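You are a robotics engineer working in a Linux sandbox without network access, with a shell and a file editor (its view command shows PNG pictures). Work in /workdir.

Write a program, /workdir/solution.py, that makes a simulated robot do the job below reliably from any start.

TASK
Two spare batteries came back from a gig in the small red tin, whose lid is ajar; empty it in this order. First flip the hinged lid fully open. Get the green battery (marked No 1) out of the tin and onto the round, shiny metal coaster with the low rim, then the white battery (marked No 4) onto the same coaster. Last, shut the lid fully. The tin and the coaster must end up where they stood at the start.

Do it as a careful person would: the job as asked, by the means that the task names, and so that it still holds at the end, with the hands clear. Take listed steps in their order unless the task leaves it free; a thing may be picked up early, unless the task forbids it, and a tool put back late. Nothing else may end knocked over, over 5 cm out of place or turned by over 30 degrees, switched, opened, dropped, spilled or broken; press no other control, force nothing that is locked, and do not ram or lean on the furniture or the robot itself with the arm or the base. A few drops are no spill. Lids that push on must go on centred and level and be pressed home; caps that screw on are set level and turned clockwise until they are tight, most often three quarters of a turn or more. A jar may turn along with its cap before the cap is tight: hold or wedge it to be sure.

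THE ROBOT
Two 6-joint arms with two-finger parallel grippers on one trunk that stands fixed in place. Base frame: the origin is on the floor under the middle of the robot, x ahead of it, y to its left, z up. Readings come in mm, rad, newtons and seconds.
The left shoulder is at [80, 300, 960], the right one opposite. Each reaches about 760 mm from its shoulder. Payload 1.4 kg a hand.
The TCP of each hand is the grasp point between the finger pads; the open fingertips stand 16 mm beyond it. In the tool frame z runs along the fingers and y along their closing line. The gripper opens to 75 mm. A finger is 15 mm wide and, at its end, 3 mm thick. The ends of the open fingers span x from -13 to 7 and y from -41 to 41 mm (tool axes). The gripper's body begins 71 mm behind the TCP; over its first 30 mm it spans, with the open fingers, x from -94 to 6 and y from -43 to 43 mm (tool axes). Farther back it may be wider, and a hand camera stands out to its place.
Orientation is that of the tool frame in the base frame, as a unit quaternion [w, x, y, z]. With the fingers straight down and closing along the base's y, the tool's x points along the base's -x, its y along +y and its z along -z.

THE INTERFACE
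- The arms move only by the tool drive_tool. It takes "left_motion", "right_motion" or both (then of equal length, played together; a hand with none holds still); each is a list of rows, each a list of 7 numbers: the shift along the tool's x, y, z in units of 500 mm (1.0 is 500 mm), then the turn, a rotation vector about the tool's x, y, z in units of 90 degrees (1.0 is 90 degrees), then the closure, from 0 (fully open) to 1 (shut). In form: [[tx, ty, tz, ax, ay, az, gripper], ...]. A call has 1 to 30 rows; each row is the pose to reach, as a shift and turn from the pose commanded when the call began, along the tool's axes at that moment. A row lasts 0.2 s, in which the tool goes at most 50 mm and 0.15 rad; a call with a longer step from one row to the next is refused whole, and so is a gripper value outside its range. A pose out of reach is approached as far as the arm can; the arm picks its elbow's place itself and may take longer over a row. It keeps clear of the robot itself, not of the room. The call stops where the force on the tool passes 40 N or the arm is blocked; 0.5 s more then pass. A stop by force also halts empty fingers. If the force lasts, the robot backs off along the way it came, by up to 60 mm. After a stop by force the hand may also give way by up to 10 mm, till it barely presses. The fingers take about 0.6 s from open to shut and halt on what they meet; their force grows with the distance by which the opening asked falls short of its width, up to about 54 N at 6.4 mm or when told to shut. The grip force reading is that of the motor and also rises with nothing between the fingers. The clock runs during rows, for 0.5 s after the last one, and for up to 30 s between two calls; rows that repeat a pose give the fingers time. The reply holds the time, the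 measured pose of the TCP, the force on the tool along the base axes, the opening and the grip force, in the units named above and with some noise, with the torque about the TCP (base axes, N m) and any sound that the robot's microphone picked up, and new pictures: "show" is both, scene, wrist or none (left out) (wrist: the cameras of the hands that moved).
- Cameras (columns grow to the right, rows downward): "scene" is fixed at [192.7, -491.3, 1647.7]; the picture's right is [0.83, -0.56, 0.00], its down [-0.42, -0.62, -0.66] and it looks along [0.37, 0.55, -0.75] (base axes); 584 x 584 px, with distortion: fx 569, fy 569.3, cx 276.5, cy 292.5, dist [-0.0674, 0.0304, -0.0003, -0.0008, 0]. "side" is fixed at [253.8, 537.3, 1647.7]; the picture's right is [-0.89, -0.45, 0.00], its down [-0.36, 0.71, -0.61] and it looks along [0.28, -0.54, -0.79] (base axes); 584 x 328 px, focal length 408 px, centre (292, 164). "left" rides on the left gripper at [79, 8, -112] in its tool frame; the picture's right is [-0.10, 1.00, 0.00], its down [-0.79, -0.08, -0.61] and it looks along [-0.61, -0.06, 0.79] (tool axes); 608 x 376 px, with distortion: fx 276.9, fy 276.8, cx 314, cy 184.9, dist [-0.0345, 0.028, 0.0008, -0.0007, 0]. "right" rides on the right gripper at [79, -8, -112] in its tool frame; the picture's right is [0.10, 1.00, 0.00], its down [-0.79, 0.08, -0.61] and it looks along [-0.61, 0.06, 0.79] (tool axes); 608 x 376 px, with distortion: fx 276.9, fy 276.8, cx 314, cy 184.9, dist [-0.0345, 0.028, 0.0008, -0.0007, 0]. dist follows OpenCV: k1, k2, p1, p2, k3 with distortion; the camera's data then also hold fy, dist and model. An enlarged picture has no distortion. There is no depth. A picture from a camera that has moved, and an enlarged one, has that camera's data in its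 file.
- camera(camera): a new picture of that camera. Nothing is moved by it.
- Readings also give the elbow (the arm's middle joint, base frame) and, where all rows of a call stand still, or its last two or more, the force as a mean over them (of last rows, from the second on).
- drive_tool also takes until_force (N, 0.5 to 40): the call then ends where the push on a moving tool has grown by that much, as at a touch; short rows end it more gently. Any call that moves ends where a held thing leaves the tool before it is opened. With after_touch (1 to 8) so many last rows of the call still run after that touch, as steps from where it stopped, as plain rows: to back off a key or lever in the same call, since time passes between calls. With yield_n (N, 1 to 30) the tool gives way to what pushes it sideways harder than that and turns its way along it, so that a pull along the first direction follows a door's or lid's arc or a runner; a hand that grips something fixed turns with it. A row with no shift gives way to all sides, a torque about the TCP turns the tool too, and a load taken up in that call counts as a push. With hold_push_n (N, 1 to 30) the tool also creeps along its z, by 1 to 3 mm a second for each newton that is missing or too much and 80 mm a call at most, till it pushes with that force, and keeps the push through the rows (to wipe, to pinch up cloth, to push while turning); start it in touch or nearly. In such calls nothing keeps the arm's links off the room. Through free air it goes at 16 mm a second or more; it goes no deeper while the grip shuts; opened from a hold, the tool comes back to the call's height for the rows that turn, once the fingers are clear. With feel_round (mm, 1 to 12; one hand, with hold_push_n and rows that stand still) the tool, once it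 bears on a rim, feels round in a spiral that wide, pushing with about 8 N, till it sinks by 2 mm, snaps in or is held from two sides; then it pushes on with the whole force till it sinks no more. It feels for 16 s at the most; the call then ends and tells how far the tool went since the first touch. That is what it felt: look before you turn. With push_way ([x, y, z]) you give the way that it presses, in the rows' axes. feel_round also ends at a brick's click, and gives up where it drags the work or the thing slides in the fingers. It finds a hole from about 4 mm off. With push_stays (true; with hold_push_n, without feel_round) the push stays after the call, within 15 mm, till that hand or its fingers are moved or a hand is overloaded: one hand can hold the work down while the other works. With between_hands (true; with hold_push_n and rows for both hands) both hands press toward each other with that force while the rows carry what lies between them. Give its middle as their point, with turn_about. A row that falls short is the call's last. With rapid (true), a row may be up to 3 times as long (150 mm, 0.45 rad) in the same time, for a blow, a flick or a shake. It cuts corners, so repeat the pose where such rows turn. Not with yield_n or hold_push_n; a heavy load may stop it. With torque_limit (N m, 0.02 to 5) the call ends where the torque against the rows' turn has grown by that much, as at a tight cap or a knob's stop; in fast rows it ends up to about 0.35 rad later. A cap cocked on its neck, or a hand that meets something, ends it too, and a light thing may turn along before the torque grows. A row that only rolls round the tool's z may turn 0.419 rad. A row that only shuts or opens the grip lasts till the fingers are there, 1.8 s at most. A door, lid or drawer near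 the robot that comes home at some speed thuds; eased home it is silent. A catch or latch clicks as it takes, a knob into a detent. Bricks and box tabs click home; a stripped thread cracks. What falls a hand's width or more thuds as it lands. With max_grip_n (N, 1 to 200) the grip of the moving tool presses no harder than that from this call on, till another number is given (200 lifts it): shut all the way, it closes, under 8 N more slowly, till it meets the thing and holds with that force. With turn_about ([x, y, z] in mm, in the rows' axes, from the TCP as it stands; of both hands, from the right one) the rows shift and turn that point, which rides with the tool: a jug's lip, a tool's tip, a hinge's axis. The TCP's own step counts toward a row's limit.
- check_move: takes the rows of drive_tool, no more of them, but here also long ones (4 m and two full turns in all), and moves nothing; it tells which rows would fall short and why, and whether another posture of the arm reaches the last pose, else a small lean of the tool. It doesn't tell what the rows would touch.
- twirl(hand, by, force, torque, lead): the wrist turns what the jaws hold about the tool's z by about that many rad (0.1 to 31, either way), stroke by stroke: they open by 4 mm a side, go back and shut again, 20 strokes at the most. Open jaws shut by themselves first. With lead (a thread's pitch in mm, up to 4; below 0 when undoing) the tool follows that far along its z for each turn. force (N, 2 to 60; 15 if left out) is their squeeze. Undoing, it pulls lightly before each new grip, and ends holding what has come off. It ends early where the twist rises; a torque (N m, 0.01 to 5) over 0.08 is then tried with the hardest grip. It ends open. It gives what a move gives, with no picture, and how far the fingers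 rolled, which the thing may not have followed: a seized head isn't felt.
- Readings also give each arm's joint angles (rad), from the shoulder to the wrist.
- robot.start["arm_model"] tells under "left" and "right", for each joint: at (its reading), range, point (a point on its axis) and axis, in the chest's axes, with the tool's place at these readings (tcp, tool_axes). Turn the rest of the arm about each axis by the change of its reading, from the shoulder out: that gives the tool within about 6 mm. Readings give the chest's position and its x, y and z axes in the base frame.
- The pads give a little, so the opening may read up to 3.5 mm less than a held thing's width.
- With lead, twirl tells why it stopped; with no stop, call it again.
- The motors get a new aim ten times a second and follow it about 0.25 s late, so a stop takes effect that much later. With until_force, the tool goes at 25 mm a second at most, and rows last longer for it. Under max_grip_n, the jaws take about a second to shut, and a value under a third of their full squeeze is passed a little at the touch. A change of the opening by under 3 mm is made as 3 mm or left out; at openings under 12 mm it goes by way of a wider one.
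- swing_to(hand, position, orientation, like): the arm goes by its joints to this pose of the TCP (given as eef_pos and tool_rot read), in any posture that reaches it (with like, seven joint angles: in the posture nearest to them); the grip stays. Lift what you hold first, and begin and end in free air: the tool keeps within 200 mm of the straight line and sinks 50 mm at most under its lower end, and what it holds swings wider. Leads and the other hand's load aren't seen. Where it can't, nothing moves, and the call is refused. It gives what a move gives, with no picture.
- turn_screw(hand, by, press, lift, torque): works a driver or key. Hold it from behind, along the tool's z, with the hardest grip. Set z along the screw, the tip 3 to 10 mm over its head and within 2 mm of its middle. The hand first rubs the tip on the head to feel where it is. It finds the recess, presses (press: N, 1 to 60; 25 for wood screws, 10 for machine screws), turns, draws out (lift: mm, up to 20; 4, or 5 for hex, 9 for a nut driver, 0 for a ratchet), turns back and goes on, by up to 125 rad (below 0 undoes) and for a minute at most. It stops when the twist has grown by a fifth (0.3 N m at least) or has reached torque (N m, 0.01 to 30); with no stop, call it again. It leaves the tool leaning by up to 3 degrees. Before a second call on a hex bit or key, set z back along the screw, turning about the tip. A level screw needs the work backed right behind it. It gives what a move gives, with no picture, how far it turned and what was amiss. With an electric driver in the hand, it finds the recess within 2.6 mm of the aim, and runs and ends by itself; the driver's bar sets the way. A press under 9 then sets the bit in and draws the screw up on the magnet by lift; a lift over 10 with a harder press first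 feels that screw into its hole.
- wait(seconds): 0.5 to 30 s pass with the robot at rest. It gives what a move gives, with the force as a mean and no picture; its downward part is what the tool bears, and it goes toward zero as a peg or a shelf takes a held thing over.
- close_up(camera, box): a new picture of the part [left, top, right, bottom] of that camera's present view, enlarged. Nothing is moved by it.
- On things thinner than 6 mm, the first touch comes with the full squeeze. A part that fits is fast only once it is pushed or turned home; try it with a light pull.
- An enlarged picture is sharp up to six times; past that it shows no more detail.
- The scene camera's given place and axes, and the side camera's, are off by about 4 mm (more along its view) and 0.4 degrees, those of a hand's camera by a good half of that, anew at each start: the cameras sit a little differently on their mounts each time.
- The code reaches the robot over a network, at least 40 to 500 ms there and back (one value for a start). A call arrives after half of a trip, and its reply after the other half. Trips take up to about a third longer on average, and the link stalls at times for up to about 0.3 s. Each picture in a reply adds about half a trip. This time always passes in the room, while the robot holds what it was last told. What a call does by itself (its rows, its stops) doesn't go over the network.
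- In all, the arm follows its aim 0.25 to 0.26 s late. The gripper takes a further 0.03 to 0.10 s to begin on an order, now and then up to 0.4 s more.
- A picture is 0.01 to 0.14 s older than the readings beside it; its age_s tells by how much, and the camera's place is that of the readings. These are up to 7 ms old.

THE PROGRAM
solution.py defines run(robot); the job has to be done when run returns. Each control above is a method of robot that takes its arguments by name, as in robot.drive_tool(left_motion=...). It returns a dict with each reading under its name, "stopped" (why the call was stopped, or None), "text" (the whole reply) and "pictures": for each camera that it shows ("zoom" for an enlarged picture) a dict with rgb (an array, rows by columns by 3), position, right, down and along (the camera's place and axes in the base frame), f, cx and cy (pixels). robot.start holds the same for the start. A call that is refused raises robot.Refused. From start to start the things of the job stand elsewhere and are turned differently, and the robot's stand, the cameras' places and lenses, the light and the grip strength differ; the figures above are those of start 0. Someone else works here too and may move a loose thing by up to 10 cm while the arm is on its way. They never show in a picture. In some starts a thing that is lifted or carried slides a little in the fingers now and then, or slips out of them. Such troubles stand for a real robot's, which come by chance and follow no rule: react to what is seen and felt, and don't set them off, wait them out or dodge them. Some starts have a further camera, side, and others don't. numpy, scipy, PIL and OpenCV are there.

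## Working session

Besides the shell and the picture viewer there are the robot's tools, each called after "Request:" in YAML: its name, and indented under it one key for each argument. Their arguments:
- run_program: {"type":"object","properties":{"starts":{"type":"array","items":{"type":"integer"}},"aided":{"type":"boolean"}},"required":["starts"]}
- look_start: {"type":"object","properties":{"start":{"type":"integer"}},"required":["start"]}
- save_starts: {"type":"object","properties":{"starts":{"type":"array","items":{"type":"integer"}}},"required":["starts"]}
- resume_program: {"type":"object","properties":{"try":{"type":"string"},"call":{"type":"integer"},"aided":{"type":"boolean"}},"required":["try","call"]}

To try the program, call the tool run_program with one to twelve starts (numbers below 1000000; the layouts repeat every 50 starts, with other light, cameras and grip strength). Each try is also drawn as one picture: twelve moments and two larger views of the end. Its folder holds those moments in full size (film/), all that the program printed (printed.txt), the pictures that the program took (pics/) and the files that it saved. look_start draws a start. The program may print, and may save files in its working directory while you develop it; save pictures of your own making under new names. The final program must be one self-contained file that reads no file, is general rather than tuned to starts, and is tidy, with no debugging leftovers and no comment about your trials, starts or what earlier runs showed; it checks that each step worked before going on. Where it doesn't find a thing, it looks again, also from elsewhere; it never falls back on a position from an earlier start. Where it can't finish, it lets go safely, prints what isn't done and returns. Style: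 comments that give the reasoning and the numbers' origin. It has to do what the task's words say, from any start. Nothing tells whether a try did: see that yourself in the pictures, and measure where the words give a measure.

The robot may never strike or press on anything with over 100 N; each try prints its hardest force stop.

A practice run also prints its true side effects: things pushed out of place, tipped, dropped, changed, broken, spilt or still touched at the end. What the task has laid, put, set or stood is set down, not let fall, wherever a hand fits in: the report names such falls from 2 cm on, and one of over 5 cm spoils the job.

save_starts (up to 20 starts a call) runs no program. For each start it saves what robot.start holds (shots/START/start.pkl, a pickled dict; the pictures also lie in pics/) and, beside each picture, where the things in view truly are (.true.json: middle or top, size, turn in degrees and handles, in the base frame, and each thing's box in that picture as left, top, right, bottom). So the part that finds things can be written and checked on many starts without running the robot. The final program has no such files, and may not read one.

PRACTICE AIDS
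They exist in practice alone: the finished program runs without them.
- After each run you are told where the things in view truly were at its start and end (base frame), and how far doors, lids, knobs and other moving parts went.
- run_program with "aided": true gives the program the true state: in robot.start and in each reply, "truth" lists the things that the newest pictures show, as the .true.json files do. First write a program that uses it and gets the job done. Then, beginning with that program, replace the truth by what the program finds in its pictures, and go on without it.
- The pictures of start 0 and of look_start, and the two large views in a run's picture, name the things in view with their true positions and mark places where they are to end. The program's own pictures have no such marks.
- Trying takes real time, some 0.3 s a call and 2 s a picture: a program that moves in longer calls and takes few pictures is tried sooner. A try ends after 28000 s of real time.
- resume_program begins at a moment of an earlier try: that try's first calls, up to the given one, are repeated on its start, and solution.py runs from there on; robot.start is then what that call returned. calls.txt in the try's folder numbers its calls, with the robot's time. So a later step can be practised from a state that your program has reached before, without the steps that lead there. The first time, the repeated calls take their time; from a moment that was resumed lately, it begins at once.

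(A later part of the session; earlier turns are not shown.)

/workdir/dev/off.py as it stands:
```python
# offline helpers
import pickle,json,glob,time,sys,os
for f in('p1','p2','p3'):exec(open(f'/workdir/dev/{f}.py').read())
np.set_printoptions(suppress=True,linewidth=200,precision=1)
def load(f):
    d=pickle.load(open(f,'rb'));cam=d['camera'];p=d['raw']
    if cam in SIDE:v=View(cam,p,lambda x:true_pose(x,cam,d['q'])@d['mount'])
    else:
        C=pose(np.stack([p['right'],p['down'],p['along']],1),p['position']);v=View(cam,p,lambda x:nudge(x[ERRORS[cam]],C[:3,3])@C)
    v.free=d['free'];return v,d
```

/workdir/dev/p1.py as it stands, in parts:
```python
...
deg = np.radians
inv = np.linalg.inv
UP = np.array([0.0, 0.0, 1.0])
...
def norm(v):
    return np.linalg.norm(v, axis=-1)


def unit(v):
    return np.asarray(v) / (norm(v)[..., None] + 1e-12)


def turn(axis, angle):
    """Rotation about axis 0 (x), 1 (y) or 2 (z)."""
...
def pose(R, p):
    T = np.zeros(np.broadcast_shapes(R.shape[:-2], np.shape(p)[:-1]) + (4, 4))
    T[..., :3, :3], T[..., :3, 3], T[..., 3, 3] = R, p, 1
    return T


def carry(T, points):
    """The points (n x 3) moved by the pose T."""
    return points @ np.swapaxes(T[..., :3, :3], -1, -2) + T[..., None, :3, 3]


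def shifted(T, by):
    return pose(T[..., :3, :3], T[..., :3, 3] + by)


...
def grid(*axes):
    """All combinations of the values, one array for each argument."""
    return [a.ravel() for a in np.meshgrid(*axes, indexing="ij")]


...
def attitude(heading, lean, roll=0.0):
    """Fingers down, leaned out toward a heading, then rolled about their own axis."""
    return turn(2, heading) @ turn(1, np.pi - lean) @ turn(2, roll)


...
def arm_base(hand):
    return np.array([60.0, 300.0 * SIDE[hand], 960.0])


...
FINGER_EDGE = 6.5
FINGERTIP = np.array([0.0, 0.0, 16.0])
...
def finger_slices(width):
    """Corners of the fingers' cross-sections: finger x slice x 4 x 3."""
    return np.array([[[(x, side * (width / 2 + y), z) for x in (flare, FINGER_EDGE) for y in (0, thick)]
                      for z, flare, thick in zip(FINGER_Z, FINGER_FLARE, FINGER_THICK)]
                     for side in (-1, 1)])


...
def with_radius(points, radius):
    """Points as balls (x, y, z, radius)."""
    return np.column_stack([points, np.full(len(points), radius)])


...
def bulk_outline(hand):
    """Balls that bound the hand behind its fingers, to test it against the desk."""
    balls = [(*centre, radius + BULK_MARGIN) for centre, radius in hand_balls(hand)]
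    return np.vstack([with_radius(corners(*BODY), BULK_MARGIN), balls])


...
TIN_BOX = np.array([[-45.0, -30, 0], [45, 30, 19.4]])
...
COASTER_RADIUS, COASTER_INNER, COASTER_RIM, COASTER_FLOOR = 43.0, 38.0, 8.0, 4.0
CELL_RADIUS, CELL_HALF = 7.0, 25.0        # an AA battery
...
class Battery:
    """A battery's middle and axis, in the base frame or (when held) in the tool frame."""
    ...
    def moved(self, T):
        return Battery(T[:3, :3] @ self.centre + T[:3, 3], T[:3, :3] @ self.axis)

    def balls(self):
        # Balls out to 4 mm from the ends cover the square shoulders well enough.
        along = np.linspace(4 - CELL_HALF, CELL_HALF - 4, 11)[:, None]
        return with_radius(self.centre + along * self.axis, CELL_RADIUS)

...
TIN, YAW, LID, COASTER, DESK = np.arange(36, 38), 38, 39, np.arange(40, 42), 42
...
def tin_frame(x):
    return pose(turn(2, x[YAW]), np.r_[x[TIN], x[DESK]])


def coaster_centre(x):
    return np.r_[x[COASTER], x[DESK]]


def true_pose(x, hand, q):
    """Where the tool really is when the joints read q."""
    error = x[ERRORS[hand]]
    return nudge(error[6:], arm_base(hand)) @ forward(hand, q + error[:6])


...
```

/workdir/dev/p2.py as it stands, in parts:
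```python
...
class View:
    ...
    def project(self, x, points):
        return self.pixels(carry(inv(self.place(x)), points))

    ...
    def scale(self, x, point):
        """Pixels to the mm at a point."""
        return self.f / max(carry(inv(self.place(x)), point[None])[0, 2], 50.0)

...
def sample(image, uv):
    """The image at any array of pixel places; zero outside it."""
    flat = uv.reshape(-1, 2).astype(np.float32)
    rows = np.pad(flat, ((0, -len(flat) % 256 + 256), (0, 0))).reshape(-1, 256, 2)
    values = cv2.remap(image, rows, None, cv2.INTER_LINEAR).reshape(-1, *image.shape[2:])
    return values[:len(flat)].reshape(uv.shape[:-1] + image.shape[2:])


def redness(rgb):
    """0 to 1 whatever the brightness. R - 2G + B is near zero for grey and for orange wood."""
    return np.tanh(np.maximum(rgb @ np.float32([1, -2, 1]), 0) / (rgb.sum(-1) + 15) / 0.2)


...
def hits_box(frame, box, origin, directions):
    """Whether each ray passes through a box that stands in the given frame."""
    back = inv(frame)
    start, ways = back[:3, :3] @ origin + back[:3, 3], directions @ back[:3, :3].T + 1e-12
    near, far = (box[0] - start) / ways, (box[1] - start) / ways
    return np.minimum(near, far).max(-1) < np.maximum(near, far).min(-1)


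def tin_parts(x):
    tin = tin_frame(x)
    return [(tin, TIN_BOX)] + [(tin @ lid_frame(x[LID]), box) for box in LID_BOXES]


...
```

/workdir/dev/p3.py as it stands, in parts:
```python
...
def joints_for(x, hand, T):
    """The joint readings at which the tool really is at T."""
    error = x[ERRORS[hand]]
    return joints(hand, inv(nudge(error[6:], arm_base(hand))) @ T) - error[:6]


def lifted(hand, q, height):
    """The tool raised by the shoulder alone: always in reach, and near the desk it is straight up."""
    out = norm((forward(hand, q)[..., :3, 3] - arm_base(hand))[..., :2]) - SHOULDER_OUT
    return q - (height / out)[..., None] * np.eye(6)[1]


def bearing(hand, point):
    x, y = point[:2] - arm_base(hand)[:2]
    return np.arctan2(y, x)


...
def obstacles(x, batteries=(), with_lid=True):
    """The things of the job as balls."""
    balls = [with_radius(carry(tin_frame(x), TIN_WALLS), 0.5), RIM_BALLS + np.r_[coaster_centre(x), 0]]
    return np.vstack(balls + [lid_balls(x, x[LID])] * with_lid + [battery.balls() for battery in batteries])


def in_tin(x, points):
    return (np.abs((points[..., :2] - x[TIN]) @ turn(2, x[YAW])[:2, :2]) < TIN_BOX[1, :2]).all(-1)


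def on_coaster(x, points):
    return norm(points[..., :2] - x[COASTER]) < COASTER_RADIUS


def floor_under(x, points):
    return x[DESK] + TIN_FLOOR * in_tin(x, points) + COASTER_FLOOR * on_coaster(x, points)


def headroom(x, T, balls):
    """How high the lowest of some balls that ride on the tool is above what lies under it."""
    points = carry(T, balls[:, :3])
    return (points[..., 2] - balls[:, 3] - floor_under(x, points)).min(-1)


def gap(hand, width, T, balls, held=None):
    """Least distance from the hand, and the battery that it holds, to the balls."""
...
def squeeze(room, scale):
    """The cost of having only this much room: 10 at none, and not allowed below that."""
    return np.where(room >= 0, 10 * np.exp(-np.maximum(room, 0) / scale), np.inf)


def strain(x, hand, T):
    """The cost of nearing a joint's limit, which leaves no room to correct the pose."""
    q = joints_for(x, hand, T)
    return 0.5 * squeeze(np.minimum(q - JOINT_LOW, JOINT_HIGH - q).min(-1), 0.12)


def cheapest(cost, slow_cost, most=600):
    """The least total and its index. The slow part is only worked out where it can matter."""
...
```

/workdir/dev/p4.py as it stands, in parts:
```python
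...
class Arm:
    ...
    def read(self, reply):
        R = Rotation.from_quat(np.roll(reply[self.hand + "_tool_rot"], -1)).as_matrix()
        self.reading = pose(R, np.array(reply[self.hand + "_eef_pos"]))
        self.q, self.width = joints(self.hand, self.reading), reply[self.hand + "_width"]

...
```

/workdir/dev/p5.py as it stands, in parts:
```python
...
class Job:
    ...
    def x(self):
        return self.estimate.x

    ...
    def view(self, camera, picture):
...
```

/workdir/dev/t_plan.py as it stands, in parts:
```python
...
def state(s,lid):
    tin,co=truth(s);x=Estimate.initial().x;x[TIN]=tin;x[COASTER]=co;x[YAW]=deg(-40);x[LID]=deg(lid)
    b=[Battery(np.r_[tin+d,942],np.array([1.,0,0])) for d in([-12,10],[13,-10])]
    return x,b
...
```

View /workdir/m.png

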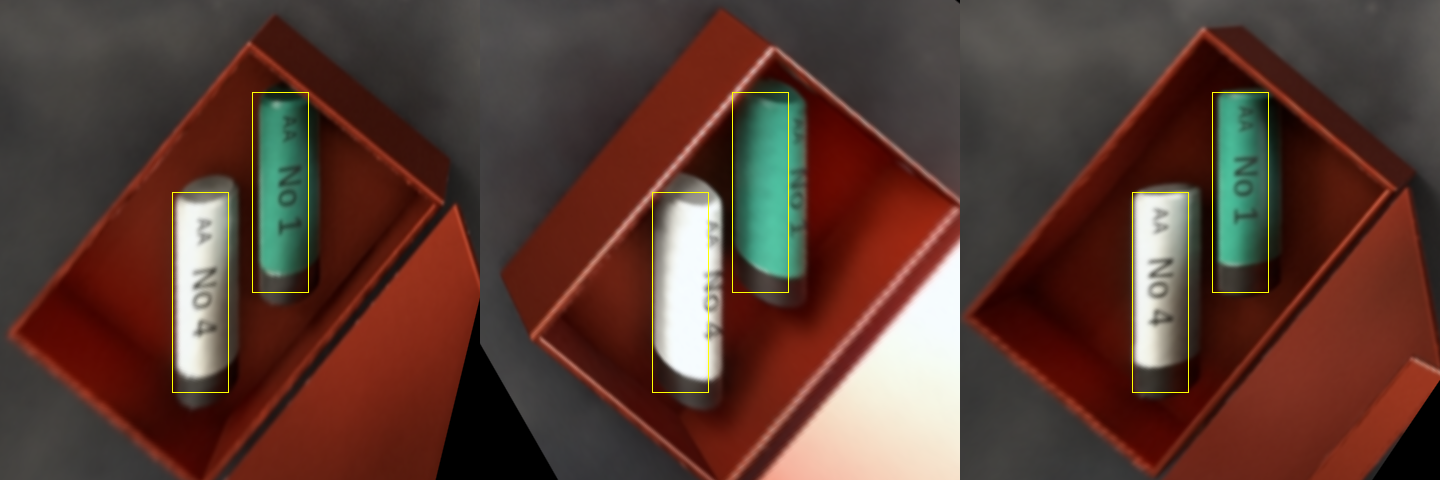

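```bash
cd /workdir/dev; cat >> p2.py <<'E'


def greenness(rgb):
    """0 to 1. The sleeve's G - R is a quarter of its brightness, that of grey things a few percent."""
    return np.clip((rgb[..., 1] - rgb[..., 0]) / (rgb.sum(-1) + 15) / 0.08 - 0.6, 0, 1)


def greyness(rgb):
    """0 to 1: no colour beyond a camera's cast. White is told from grey by its dark cap."""
    return np.clip(2.2 - np.ptp(rgb, axis=-1) / (rgb.max(-1) + 10) / 0.18, 0, 1)


PAINT = {"green": greenness, "white": greyness}
SLEEVE_END = 17.5           # from the battery's middle; beyond it is the dark cap of the plus pole


def hidden_by_tin(view, x):
    """The pixels that show the tin's outside or its lid rather than what lies in it."""
    height, width = view.free.shape
    uv = np.stack(grid(np.arange(0.5, width, 2), np.arange(0.5, height, 2)), 1)
    rays = view.rays(x, uv)
    body, *lid = (hits_box(*part, *rays) for part in tin_parts(x))
    mouth = np.array([[-43.5, -28.5, TIN_BOX[1, 2] - 0.1], [43.5, 28.5, TIN_BOX[1, 2]]])
    hidden = np.any(lid, 0) | body & ~hits_box(tin_frame(x), mouth, *rays)
    return cv2.resize(hidden.reshape(-1, (height + 1) // 2).T.astype(np.uint8), (width, height))


def battery_scores(view, x, layers, guesses, reach):
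    """How well a battery at each guess (x, y, yaw) explains the picture, from 0 to 1.

    It needs its colour on the sleeve, an edge down both sides, and a step to dark where the
    cap begins. Edges are taken between points `reach` mm to either side of them.
    """
    centres = np.column_stack([guesses[:, :2], floor_under(x, guesses) + CELL_RADIUS])
    axes = turn(2, guesses[:, 2])[:, :, 0]
    across = unit(np.cross(axes, view.place(x)[:3, 3] - centres))
    frames = pose(np.stack([axes, across, np.cross(across, axes)], 2), centres)     # z faces the camera

    def look(along, sideways):
        along, sideways = grid(along, sideways)
        bulge = np.sqrt(np.maximum(CELL_RADIUS**2 - sideways**2, 0))
        values = sample(layers, view.project(x, carry(frames, np.stack([along, sideways, bulge], 1))))
        return values[..., :3], values[..., 3], values[..., 4], values[..., 5]

    def mean(values, seen):
        # What can't be seen counts as half right, with a fifth of the weight.
        return (values * seen + 0.1 * (1 - seen)).sum(1) / (0.2 + 0.8 * seen).sum(1)

    sleeve, band = np.linspace(3 - CELL_HALF, SLEEVE_END - 3, 7), [-3.5, 0, 3.5]
    _, paint, _, seen = look(sleeve, [-4.5, 0, 4.5])
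    colour = mean(paint, seen) * np.minimum(seen.mean(1) / 0.5, 1)
    sides = []
    for side in (-1, 1):
        (inside, _, _, a), (outside, _, _, b) = (look(sleeve, [side * (CELL_RADIUS + k * reach)]) for k in (-1, 1))
        sides.append(mean(np.tanh(norm(inside - outside) / 0.35) * 0.8 + np.tanh(norm(inside - outside) / 1.5) * 0.2, a * b))
    (bright, _, _, a), (dark, _, _, b) = (look([SLEEVE_END + k * reach], band) for k in (-1, 1))
    _, _, red, c = look([SLEEVE_END + 3.5], band)
    cap = mean(np.tanh(np.maximum((bright - dark)[..., 1], 0) / 0.6) * (1 - 0.7 * red * c), a * b)
    return colour * (0.3 * np.minimum(*sides) + 0.15 * sum(sides) + 0.4 * cap)


def find_battery(view, x, colour, around, radius, last_axis=None):
    """The best battery of a colour lying within the radius of a point, and its score."""
    mm = view.scale(x, around)
    seen = view.free * (1 - hidden_by_tin(view, x))
    layers = np.dstack([np.log(view.rgb + 20), PAINT[colour](view.rgb), redness(view.rgb), seen]).astype(np.float32)

    def scores(guesses, reach):
        parts = np.array_split(guesses, len(guesses) // 4000 + 1)
        score = np.concatenate([battery_scores(view, x, layers, part, reach) for part in parts])
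        # On the dark mat the cap hardly shows; then it is taken to point the way it did before.
        return score if last_axis is None else score + 0.03 * (turn(2, guesses[:, 2])[:, :, 0] @ last_axis - 1)

    # Only places with the right colour and some contrast nearby are worth trying at every yaw.
    places = around[:2] + np.stack(grid(*[np.arange(-radius, radius + 1, 2.5)] * 2), 1)
    uv = view.project(x, np.column_stack([places, floor_under(x, places) + CELL_RADIUS]))
    green = cv2.GaussianBlur(layers[..., 1], (0, 0), mm)
    contrast = cv2.morphologyEx(green, cv2.MORPH_GRADIENT, np.ones([int(20 * mm)] * 2, np.uint8))
    places = places[(sample(cv2.GaussianBlur(layers[..., 3] * seen, (0, 0), 2 * mm), uv) > 0.5) & (sample(contrast, uv) > 0.2)]
    if not len(places):
        return None, 0.0
    k, yaw = grid(np.arange(len(places)), deg(np.arange(0, 360, 12)))
    guesses = np.column_stack([places[k], yaw])
    best = None, 0.0
    for guess in guesses[np.argsort(-scores(guesses, 2.5))[:12]]:
        for step, reach in ((1.0, 1.8), (0.4, 1.0)):
            near = guess + np.stack(grid(*[np.arange(-3, 4) * step] * 2, np.arange(-3, 4) * step * deg(2.5)), 1)
            score = scores(near, reach)
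            guess = near[score.argmax()]
        centre = np.r_[guess[:2], floor_under(x, guess) + CELL_RADIUS]
        best = max(best, (Battery(centre, turn(2, guess[2])[:, 0]), float(score.max())), key=lambda found: found[1])
    return best
E
python3 - <<'E'
# the floor helpers are needed by vision too: keep them with the estimate
s=open('p3.py').read()
a=s.index("def in_tin(");b=s.index("def headroom(")
blk=s[a:b];open('p3.py','w').write(s[:a]+s[b:])
s=open('p1.py').read()
s=s.replace("def true_pose(",blk+"def true_pose(")
open('p1.py','w').write(s)
E
cat >> p3.py <<'E'


PAD = np.array([0.0, 0.0, 10.0])        # the middle of the fingers' contact with a lying battery
RELEASE_WIDTH = 21.0
HOVER = 30.0                            # clears the tin's wall by 12 mm


def grip(lean, offset):
    """The tool's pose in a battery's frame (x along it, away from the hand), fingertips on the floor.

    The battery's middle sticks out by `offset` beyond the fingers, which adds to the reach.
    """
    R = attitude(0.0, lean)
    return pose(R, [-offset - R[0] @ PAD, 0, -CELL_RADIUS - R[2] @ [FINGER_EDGE, 0, FINGERTIP[2]]])


def held_by(grip_pose):
    return Battery(np.zeros(3), np.eye(3)[0]).moved(inv(grip_pose))


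# (cost, pose): upright grips leave the camera most room and view, central ones hold best.
GRIPS = [(abs(lean - 30) / 25 + offset / 12, grip(deg(lean), offset))
         for lean in (15, 25, 35, 45, 52, 58) for offset in (0, 9, 16)]


def descent(x, hand, T):
    """The poses that the tool passes on its way down to T."""
    return true_pose(x, hand, np.array([lifted(hand, joints_for(x, hand, T), rise) for rise in (0, 8, 18, HOVER)]))


def plan_pick(x, hand, grip_pose, battery, others):
    """The cost, tool pose and opening for taking a battery with a given grip."""
    # A hand that is a little askew still works: closing turns the battery into line.
    end, skew, width = grid([-1, 1], deg([0, -7, 7, -14, 14, -22, 22]), [20.0, 24.0, 32.0])
    axis = end[:, None] * battery.axis
    pad = (grip_pose[:3, :3] @ PAD + grip_pose[:3, 3])[0]
    R = turn(2, np.arctan2(axis[:, 1], axis[:, 0]) + skew)
    T = pose(R, battery.centre + pad * (axis - R[:, :, 0])) @ grip_pose
    fixed = obstacles(x)

    def slow_cost(i):
        way, opening = descent(x, hand, T[i]), width[i, None]
        cost = squeeze(gap(hand, opening, way, fixed).min(0), 3) + squeeze(gap(hand, opening, T[i], battery.balls()), 1.5)
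        for other in others:        # a neighbour rolls aside, so the finger may count on 3 mm of its place
            cost += squeeze(gap(hand, opening, T[i], other.balls()) + 3, 1.5)
        return cost

    total, k = cheapest(strain(x, hand, T) + squeeze(headroom(x, T, bulk_outline(hand)), 4) + 8 * np.abs(skew), slow_cost)
    return total, T[k], width[k]


def plan_release(x, hand, grip_pose, spots, spot_cost, others):
    """The cost and tool pose for laying a held battery on one of the spots (battery frames).

    The hand can twist about the battery and tip it a little, which lets it lie flatter and
    reach some 70 mm farther. The battery then drops the last few mm, at a cost.
    """
    k, twist, slope, extra = grid(np.arange(len(spots)), deg([0, -15, 15, -30, 30, -45, 45, -60, 60, -72, 72]),
                                  deg([0, -6, 6, 12]), [0, 4])
    T = spots[k] @ pose(turn(1, slope) @ turn(0, twist), np.zeros(3)) @ grip_pose
    keep = np.isfinite(strain(x, hand, T) + spot_cost[k])
    T, k, twist, extra = T[keep], k[keep], twist[keep], extra[keep]
    held = held_by(grip_pose)
    tips = with_radius(finger_slices(RELEASE_WIDTH)[:, -2:].reshape(-1, 3), 0.0)
    fall = extra - headroom(x, T, np.vstack([tips, held.balls()[[0, -1]]]))
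    T = shifted(T, fall[:, None] * UP)
    fixed = obstacles(x)

    def slow_cost(i):
        cost = squeeze(gap(hand, RELEASE_WIDTH, descent(x, hand, T[i]), fixed, held).min(0), 3)
        for other in others:
            cost += squeeze(gap(hand, RELEASE_WIDTH, T[i], other.balls(), held) + 2, 2.5)
        return cost

    cost = (spot_cost[k] + strain(x, hand, T) + squeeze(headroom(x, T, bulk_outline(hand)), 4)
            + 0.35 * fall + 2 * np.abs(twist) + np.where(fall > 17, np.inf, 0))
    total, best = cheapest(cost, slow_cost, most=1500)
    return total, T[best] if np.isfinite(total) else None


def coaster_spots(x, hand, first):
    """Places on the coaster and their costs. The first battery goes to one side, to leave room."""
    yaw, along, across = grid(bearing(hand, x[COASTER]) + deg(np.arange(-72, 73, 12)), [0, -4, -8],
                              [-12, 12] if first else [0, -7, 7, -12, 12, -18, 18])
    R = turn(2, yaw)
    places = coaster_centre(x) + (COASTER_FLOOR + CELL_RADIUS) * UP + R[:, :, 0] * along[:, None] + R[:, :, 1] * across[:, None]
    to_rim = COASTER_INNER - np.hypot(CELL_HALF - along, np.abs(across) + CELL_RADIUS - 1)
    return pose(R, places), squeeze(to_rim, 3)


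def relay_spots(x, taker):
    """Places on the bare mat between the tin and the coaster from which the other hand can take over."""
    ahead, aside, yaw = grid(np.arange(-100, 41, 25), np.arange(-75, 76, 25), deg(np.arange(-45, 46, 15)))
    places = (x[TIN] + x[COASTER]) / 2 + np.stack([ahead, aside], 1)
    spots = pose(turn(2, yaw), np.column_stack([places, np.full(len(yaw), x[DESK] + CELL_RADIUS)]))
    from_tin, from_coaster = norm(places - x[TIN]), norm(places - x[COASTER])
    # Not nearer to the desk's front edge than the tin stands, which is known to be on the mat.
    allowed = (from_tin > 100) & (from_coaster > 85) & (places[:, 0] > min(x[TIN][0], x[COASTER][0]) - 45)
    takeover = strain(x, taker, spots @ grip(deg(52), 16))
    return spots, np.where(allowed, 2 * takeover + (from_tin + from_coaster) / 150, np.inf)


def plan_carry(x, battery, others):
    """The hand, grip and relay flag for the cheapest way to bring a battery to the coaster.

    One hand does it if it can. Else one lays the battery on the mat for the other.
    """
    first = not any(on_coaster(x, other.centre) for other in others)
    picks = [(cost + plan_pick(x, hand, grip_pose, battery, others)[0], hand, grip_pose)
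             for hand in SIDE for cost, grip_pose in GRIPS]
    best = np.inf, None
    for relay in (False, True):
        # A relay costs as much as a second pick and a release at full stretch.
        extra = 22.0 * relay
        for cost, hand, grip_pose in sorted(picks, key=lambda pick: pick[0]):
            taker = min(SIDE, key=lambda h: norm(x[COASTER] - arm_base(h)[:2]))
            if cost + extra + 1.5 >= best[0] or relay and (hand == taker or battery.centre[2] == x[DESK] + CELL_RADIUS):
                continue
            spots = relay_spots(x, taker) if relay else coaster_spots(x, hand, first)
            total = cost + extra + plan_release(x, hand, grip_pose, *spots, others)[0]
            best = min(best, (total, (hand, grip_pose, relay)), key=lambda plan: plan[0])
    return best
E
cat > t_carry.py <<'E'
__name__='x';exec(open('t_plan.py').read())
def gname(g):
    k=[i for i,(c,p) in enumerate(GRIPS) if p is g][0];return ((15,25,35,45,52,58)[k//3],(0,9,16)[k%3])
def describe(x,b,oth):
    t=time.time();c,p=plan_carry(x,b,oth)
    if p is None:return 'NONE',None
    h,g,rel=p;pc,T,w=plan_pick(x,h,g,b,oth);first=not any(on_coaster(x,o.centre) for o in oth)
    sp=relay_spots(x,'right' if h=='left' else 'left') if rel else coaster_spots(x,h,first)
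    rc,U=plan_release(x,h,g,*sp,oth);nb=held_by(g).moved(U);B=U@inv(g)
    fall=nb.centre[2]-floor_under(x,nb.centre)-7;nb.centre[2]-=fall;nb.axis=unit(nb.axis*[1,1,0])
    o=f'{h[0]} {gname(g)} w{w:.0f} pick {pc:.1f} rel {rc:.1f} tw {np.degrees(np.arcsin(B[2,1])):.0f} fall {fall:.0f} {time.time()-t:.1f}s'
    if rel:
        o2,nb2=describe(x,nb,oth);return o+f' RELAY {nb.centre[:2]} -> '+o2,nb2
    return o,nb
for s in map(int,sys.argv[1:]) if sys.argv[1:] else range(50):
    x,(g,w)=state(s,115)
    o,ng=describe(x,g,[w]);o2=describe(x,w,[ng])[0] if ng else ''
    print(s,x[TIN].round(),x[COASTER],'|',o,'||',o2,flush=True)
E
cat > t_b.py <<'E'
exec(open('off.py').read())
for n in('09','10','12','14','15'):
    v,d=load(f'../runs/008_start0/v{n}.pkl');x=d['fitted'][0]
    for c in PAINT:
        t=time.time();b,s=find_battery(v,x,c,np.r_[x[TIN],940],50)
        print(n,c,round(s,2),b and b.centre[:2]-x[TIN],b and np.degrees(np.arctan2(b.axis[1],b.axis[0])).round(),round(time.time()-t,1))
E
python3 t_b.py; timeout 550 python3 t_carry.py
```

```text
09 green 0.87 [-20.   12.4] 180.0 0.2
09 white 0.86 [11.3 -8.6] -4.0 0.2
10 green 0.86 [-20.  12.] 180.0 0.1
10 white 0.85 [11.3 -8.5] -3.0 0.2
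12 green 0.85 [-13.4  12.5] -4.0 0.1
12 white 0.9 [11.1 -8.4] -2.0 0.2
14 green 0.78 [-13.4  10.9] -2.0 0.1
14 white 0.83 [11.  -8.3] -3.0 0.2
15 green 0.29 [6.2 4.2] -65.0 0.1
15 white 0.67 [12.1 -8.4] -8.0 0.2
0 [620. 100.] [734. -16.] | l (35, 0) w20 pick 6.2 rel 10.6 tw -60 fall 12 0.3s || l (45, 0) w20 pick 3.9 rel 2.2 tw 0 fall 0 1.2s RELAY [577.2  -7.8] -> r (45, 16) w32 pick 1.3 rel 9.6 tw -45 fall 13 2.9s
1 [620. 100.] [777. -55.] | l (35, 0) w20 pick 6.2 rel 4.0 tw -15 fall 3 0.4s RELAY [598.7  -2.3] -> r (45, 16) w32 pick 0.5 rel 10.9 tw 59 fall 10 0.3s || l (45, 0) w20 pick 3.9 rel 3.6 tw 0 fall 0 0.3s RELAY [598.7  -2.2] -> r (45, 16) w32 pick 2.7 rel 23.9 tw -45 fall 13 1.0s
2 [620. 100.] [760.  -3.] | l (35, 9) w20 pick 8.6 rel 19.8 tw -59 fall 13 0.4s || l (45, 0) w20 pick 3.9 rel 2.8 tw 0 fall 0 0.7s RELAY [590.2  -1.2] -> r (45, 16) w32 pick 2.3 rel 19.6 tw -60 fall 12 1.1s
3 [620.   0.] [745. -70.] | r (45, 0) w20 pick 15.1 rel 7.6 tw -45 fall 7 0.4s || r (52, 0) w24 pick 15.7 rel 15.3 tw -58 fall 12 1.9s
4 [570.  50.] [488. -80.] | l (35, 0) w20 pick 4.8 rel 2.0 tw 0 fall 0 0.4s || l (45, 0) w20 pick 3.7 rel 4.1 tw 0 fall 0 2.7s
5 [520. 100.] [575. -51.] | l (35, 0) w20 pick 4.6 rel 3.6 tw -15 fall 3 0.4s || l (35, 0) w24 pick 1.7 rel 6.8 tw -30 fall 10 4.7s
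6 [520. 100.] [559. -34.] | l (35, 0) w20 pick 4.6 rel 2.7 tw 0 fall 2 0.4s || l (35, 0) w24 pick 1.7 rel 4.7 tw 0 fall 2 2.9s
7 [620. 100.] [737. -31.] | l (35, 0) w20 pick 6.2 rel 11.2 tw -60 fall 12 0.2s || l (45, 0) w20 pick 3.9 rel 2.3 tw 0 fall 0 0.7s RELAY [578.7 -15.2] -> r (45, 16) w32 pick 0.8 rel 9.3 tw -45 fall 13 2.0s
8 [520. 150.] [565.   0.] | l (35, 0) w20 pick 4.6 rel 2.5 tw 0 fall 2 0.3s || l (35, 0) w24 pick 1.7 rel 4.6 tw 0 fall 2 3.2s
9 [570. 100.] [580. -15.] | l (35, 0) w20 pick 4.7 rel 3.1 tw 0 fall 2 0.3s || l (35, 0) w24 pick 2.0 rel 5.1 tw 0 fall 2 1.5s
10 [620.   0.] [ 775. -147.] | r (45, 0) w20 pick 15.1 rel 8.0 tw -45 fall 11 0.3s || r (52, 0) w24 pick 15.7 rel 17.1 tw 58 fall 12 1.2s
11 [570. 100.] [681. -46.] | l (35, 0) w20 pick 4.7 rel 6.9 tw -45 fall 8 0.4s || l (35, 0) w24 pick 2.0 rel 14.5 tw -59 fall 12 2.6s
12 [620. 100.] [752.  -3.] | l (45, 0) w20 pick 7.0 rel 16.1 tw -60 fall 12 0.3s || l (45, 0) w20 pick 3.9 rel 2.5 tw 0 fall 0 0.7s RELAY [586.2  -1.2] -> r (45, 16) w32 pick 0.3 rel 16.8 tw -60 fall 12 1.6s
13 [570. 100.] [703.  39.] | l (35, 0) w20 pick 4.7 rel 10.0 tw 59 fall 8 0.9s || l (35, 9) w20 pick 5.8 rel 17.4 tw 45 fall 13 5.4s
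14 [470. 100.] [448. -48.] | l (25, 0) w20 pick 4.3 rel 1.9 tw 0 fall 0 0.4s || l (25, 0) w24 pick 1.1 rel 4.2 tw 0 fall 0 2.6s
15 [520.  50.] [567. -63.] | l (35, 0) w20 pick 4.7 rel 3.6 tw 15 fall 3 0.4s || l (35, 0) w24 pick 1.8 rel 7.3 tw 30 fall 10 6.6s
16 [520. 150.] [500.  16.] | l (25, 0) w20 pick 4.3 rel 1.9 tw 0 fall 0 0.4s || l (25, 0) w24 pick 1.2 rel 4.3 tw 0 fall 0 2.5s
17 [520. 100.] [522. -20.] | l (35, 0) w20 pick 4.6 rel 1.8 tw 0 fall 0 0.5s || l (35, 0) w24 pick 1.7 rel 4.1 tw 0 fall 0 3.2s
18 [570.  50.] [679. -73.] | l (35, 0) w20 pick 4.8 rel 8.7 tw 59 fall 12 0.4s || r (45, 0) w32 pick 7.8 rel 9.9 tw -44 fall 11 5.3s
19 [570. 100.] [546. -39.] | l (35, 0) w20 pick 4.7 rel 2.5 tw 0 fall 2 0.3s || l (35, 0) w24 pick 2.0 rel 4.7 tw 0 fall 2 1.6s
20 [570.  50.] [637. -72.] | l (35, 0) w20 pick 4.8 rel 5.9 tw -45 fall 8 0.3s || l (45, 0) w20 pick 3.7 rel 5.8 tw -45 fall 7 1.0s
21 [620.   0.] [ 780. -126.] | r (45, 0) w20 pick 15.1 rel 9.2 tw -58 fall 8 0.2s || r (45, 9) w24 pick 18.1 rel 17.0 tw -45 fall 12 1.0s
22 [520. 100.] [465. -43.] | l (35, 0) w20 pick 4.6 rel 1.7 tw 0 fall 0 0.4s || l (25, 0) w24 pick 1.3 rel 4.3 tw 0 fall 2 3.4s
23 [620.   0.] [ 779. -122.] | r (45, 0) w20 pick 15.1 rel 9.2 tw -58 fall 8 0.3s || r (45, 9) w24 pick 18.1 rel 17.0 tw -45 fall 12 1.1s
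24 [570.  50.] [528. -96.] | l (35, 0) w20 pick 4.8 rel 3.4 tw 15 fall 3 0.3s || l (45, 0) w20 pick 3.7 rel 6.0 tw 15 fall 7 4.3s
25 [570.  50.] [711. -79.] | r (45, 0) w20 pick 10.3 rel 5.6 tw -30 fall 6 0.4s || r (45, 0) w32 pick 7.8 rel 8.5 tw -45 fall 11 1.9s
26 [620.   0.] [ 780. -130.] | r (45, 0) w20 pick 15.1 rel 9.0 tw -58 fall 8 0.3s || r (45, 9) w24 pick 18.1 rel 17.0 tw -45 fall 12 1.2s
27 [570. 100.] [635. -40.] | l (35, 0) w20 pick 4.7 rel 5.1 tw 30 fall 6 0.4s || l (35, 0) w24 pick 2.0 rel 9.6 tw 45 fall 11 3.2s
28 [470.  50.] [461. -78.] | l (35, 0) w20 pick 4.6 rel 1.7 tw 0 fall 0 0.5s || l (35, 0) w24 pick 1.7 rel 4.0 tw 0 fall 0 4.5s
29 [520. 100.] [470. -39.] | l (35, 0) w20 pick 4.6 rel 1.7 tw 0 fall 0 0.4s || l (25, 0) w24 pick 1.3 rel 4.4 tw 0 fall 2 2.9s
30 [520. 150.] [561.   6.] | l (35, 0) w20 pick 4.6 rel 2.4 tw 0 fall 0 0.4s || l (35, 0) w24 pick 1.7 rel 4.5 tw 0 fall 2 3.4s
31 [470. 150.] [469.  -3.] | l (25, 0) w20 pick 4.3 rel 1.8 tw 0 fall 0 0.4s || l (25, 0) w24 pick 1.1 rel 3.9 tw 0 fall 0 2.6s
32 [570.  50.] [ 682. -103.] | l (35, 0) w20 pick 4.8 rel 8.9 tw -59 fall 12 0.4s || r (45, 0) w32 pick 7.8 rel 6.6 tw -15 fall 7 3.1s
33 [520. 100.] [430. -64.] | l (25, 0) w20 pick 4.3 rel 1.8 tw 0 fall 0 0.5s || l (25, 0) w24 pick 1.3 rel 4.1 tw 0 fall 0 2.8s
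34 [570.  50.] [671. -91.] | l (35, 0) w20 pick 4.8 rel 8.2 tw -58 fall 11 0.4s || r (45, 0) w32 pick 7.8 rel 6.4 tw -15 fall 7 4.1s
35 [620. 100.] [764.  -7.] | l (35, 9) w20 pick 8.6 rel 22.4 tw -59 fall 13 0.4s || l (45, 0) w20 pick 3.9 rel 2.9 tw 0 fall 0 0.5s RELAY [592.2  -3.2] -> r (45, 16) w32 pick 2.3 rel 21.0 tw -60 fall 12 0.9s
36 [470. 100.] [489. -24.] | l (35, 0) w20 pick 4.6 rel 1.7 tw 0 fall 0 0.5s || l (25, 0) w24 pick 1.1 rel 4.4 tw 0 fall 2 2.7s
37 [570.  50.] [ 643. -111.] | l (35, 0) w20 pick 4.8 rel 7.0 tw -45 fall 8 0.4s || r (45, 0) w32 pick 7.8 rel 3.8 tw 0 fall 0 2.9s
38 [520. 100.] [451. -35.] | l (25, 0) w20 pick 4.3 rel 1.8 tw 0 fall 0 0.4s || l (25, 0) w24 pick 1.3 rel 4.0 tw 0 fall 0 2.7s
39 [520. 100.] [562. -45.] | l (35, 0) w20 pick 4.6 rel 3.2 tw 0 fall 2 0.4s || l (35, 0) w24 pick 1.7 rel 5.2 tw 0 fall 2 3.2s
40 [570.  50.] [703. -99.] | r (45, 0) w20 pick 10.3 rel 4.9 tw -30 fall 6 0.4s || r (45, 0) w32 pick 7.8 rel 7.5 tw -30 fall 10 1.8s
41 [570. 150.] [680.  24.] | l (25, 0) w20 pick 4.4 rel 5.9 tw -45 fall 7 0.3s || l (35, 0) w24 pick 1.8 rel 10.7 tw -45 fall 11 4.7s
42 [520. 100.] [550. -33.] | l (35, 0) w20 pick 4.6 rel 2.5 tw 0 fall 2 0.4s || l (35, 0) w24 pick 1.7 rel 4.7 tw 0 fall 2 3.7s
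43 [520.  50.] [538. -74.] | l (35, 0) w20 pick 4.7 rel 3.0 tw 0 fall 2 0.4s || l (35, 0) w24 pick 1.8 rel 5.0 tw 0 fall 2 2.7s
44 [570. 100.] [734. -53.] | l (35, 0) w20 pick 4.7 rel 14.7 tw -59 fall 12 0.4s || l (35, 0) w24 pick 2.0 rel 23.3 tw -60 fall 12 1.1s
45 [570.  50.] [ 676. -101.] | l (35, 0) w20 pick 4.8 rel 8.5 tw -59 fall 12 0.4s || r (45, 0) w32 pick 7.8 rel 6.4 tw -15 fall 7 3.2s
46 [620. 100.] [760. -11.] | l (35, 9) w20 pick 8.6 rel 18.8 tw -59 fall 13 0.4s || l (45, 0) w20 pick 3.9 rel 2.7 tw 0 fall 0 0.6s RELAY [590.2  -5.2] -> r (45, 16) w32 pick 1.9 rel 18.6 tw -60 fall 12 1.2s
47 [520. 100.] [443. -38.] | l (25, 0) w20 pick 4.3 rel 1.8 tw 0 fall 0 0.5s || l (25, 0) w24 pick 1.3 rel 3.9 tw 0 fall 0 3.0s
48 [620. 100.] [767.   9.] | NONE || 
49 [620.   0.] [733. -85.] | r (45, 0) w20 pick 15.1 rel 6.7 tw -45 fall 7 0.4s || r (52, 0) w24 pick 15.7 rel 11.1 tw -45 fall 11 1.5s
```

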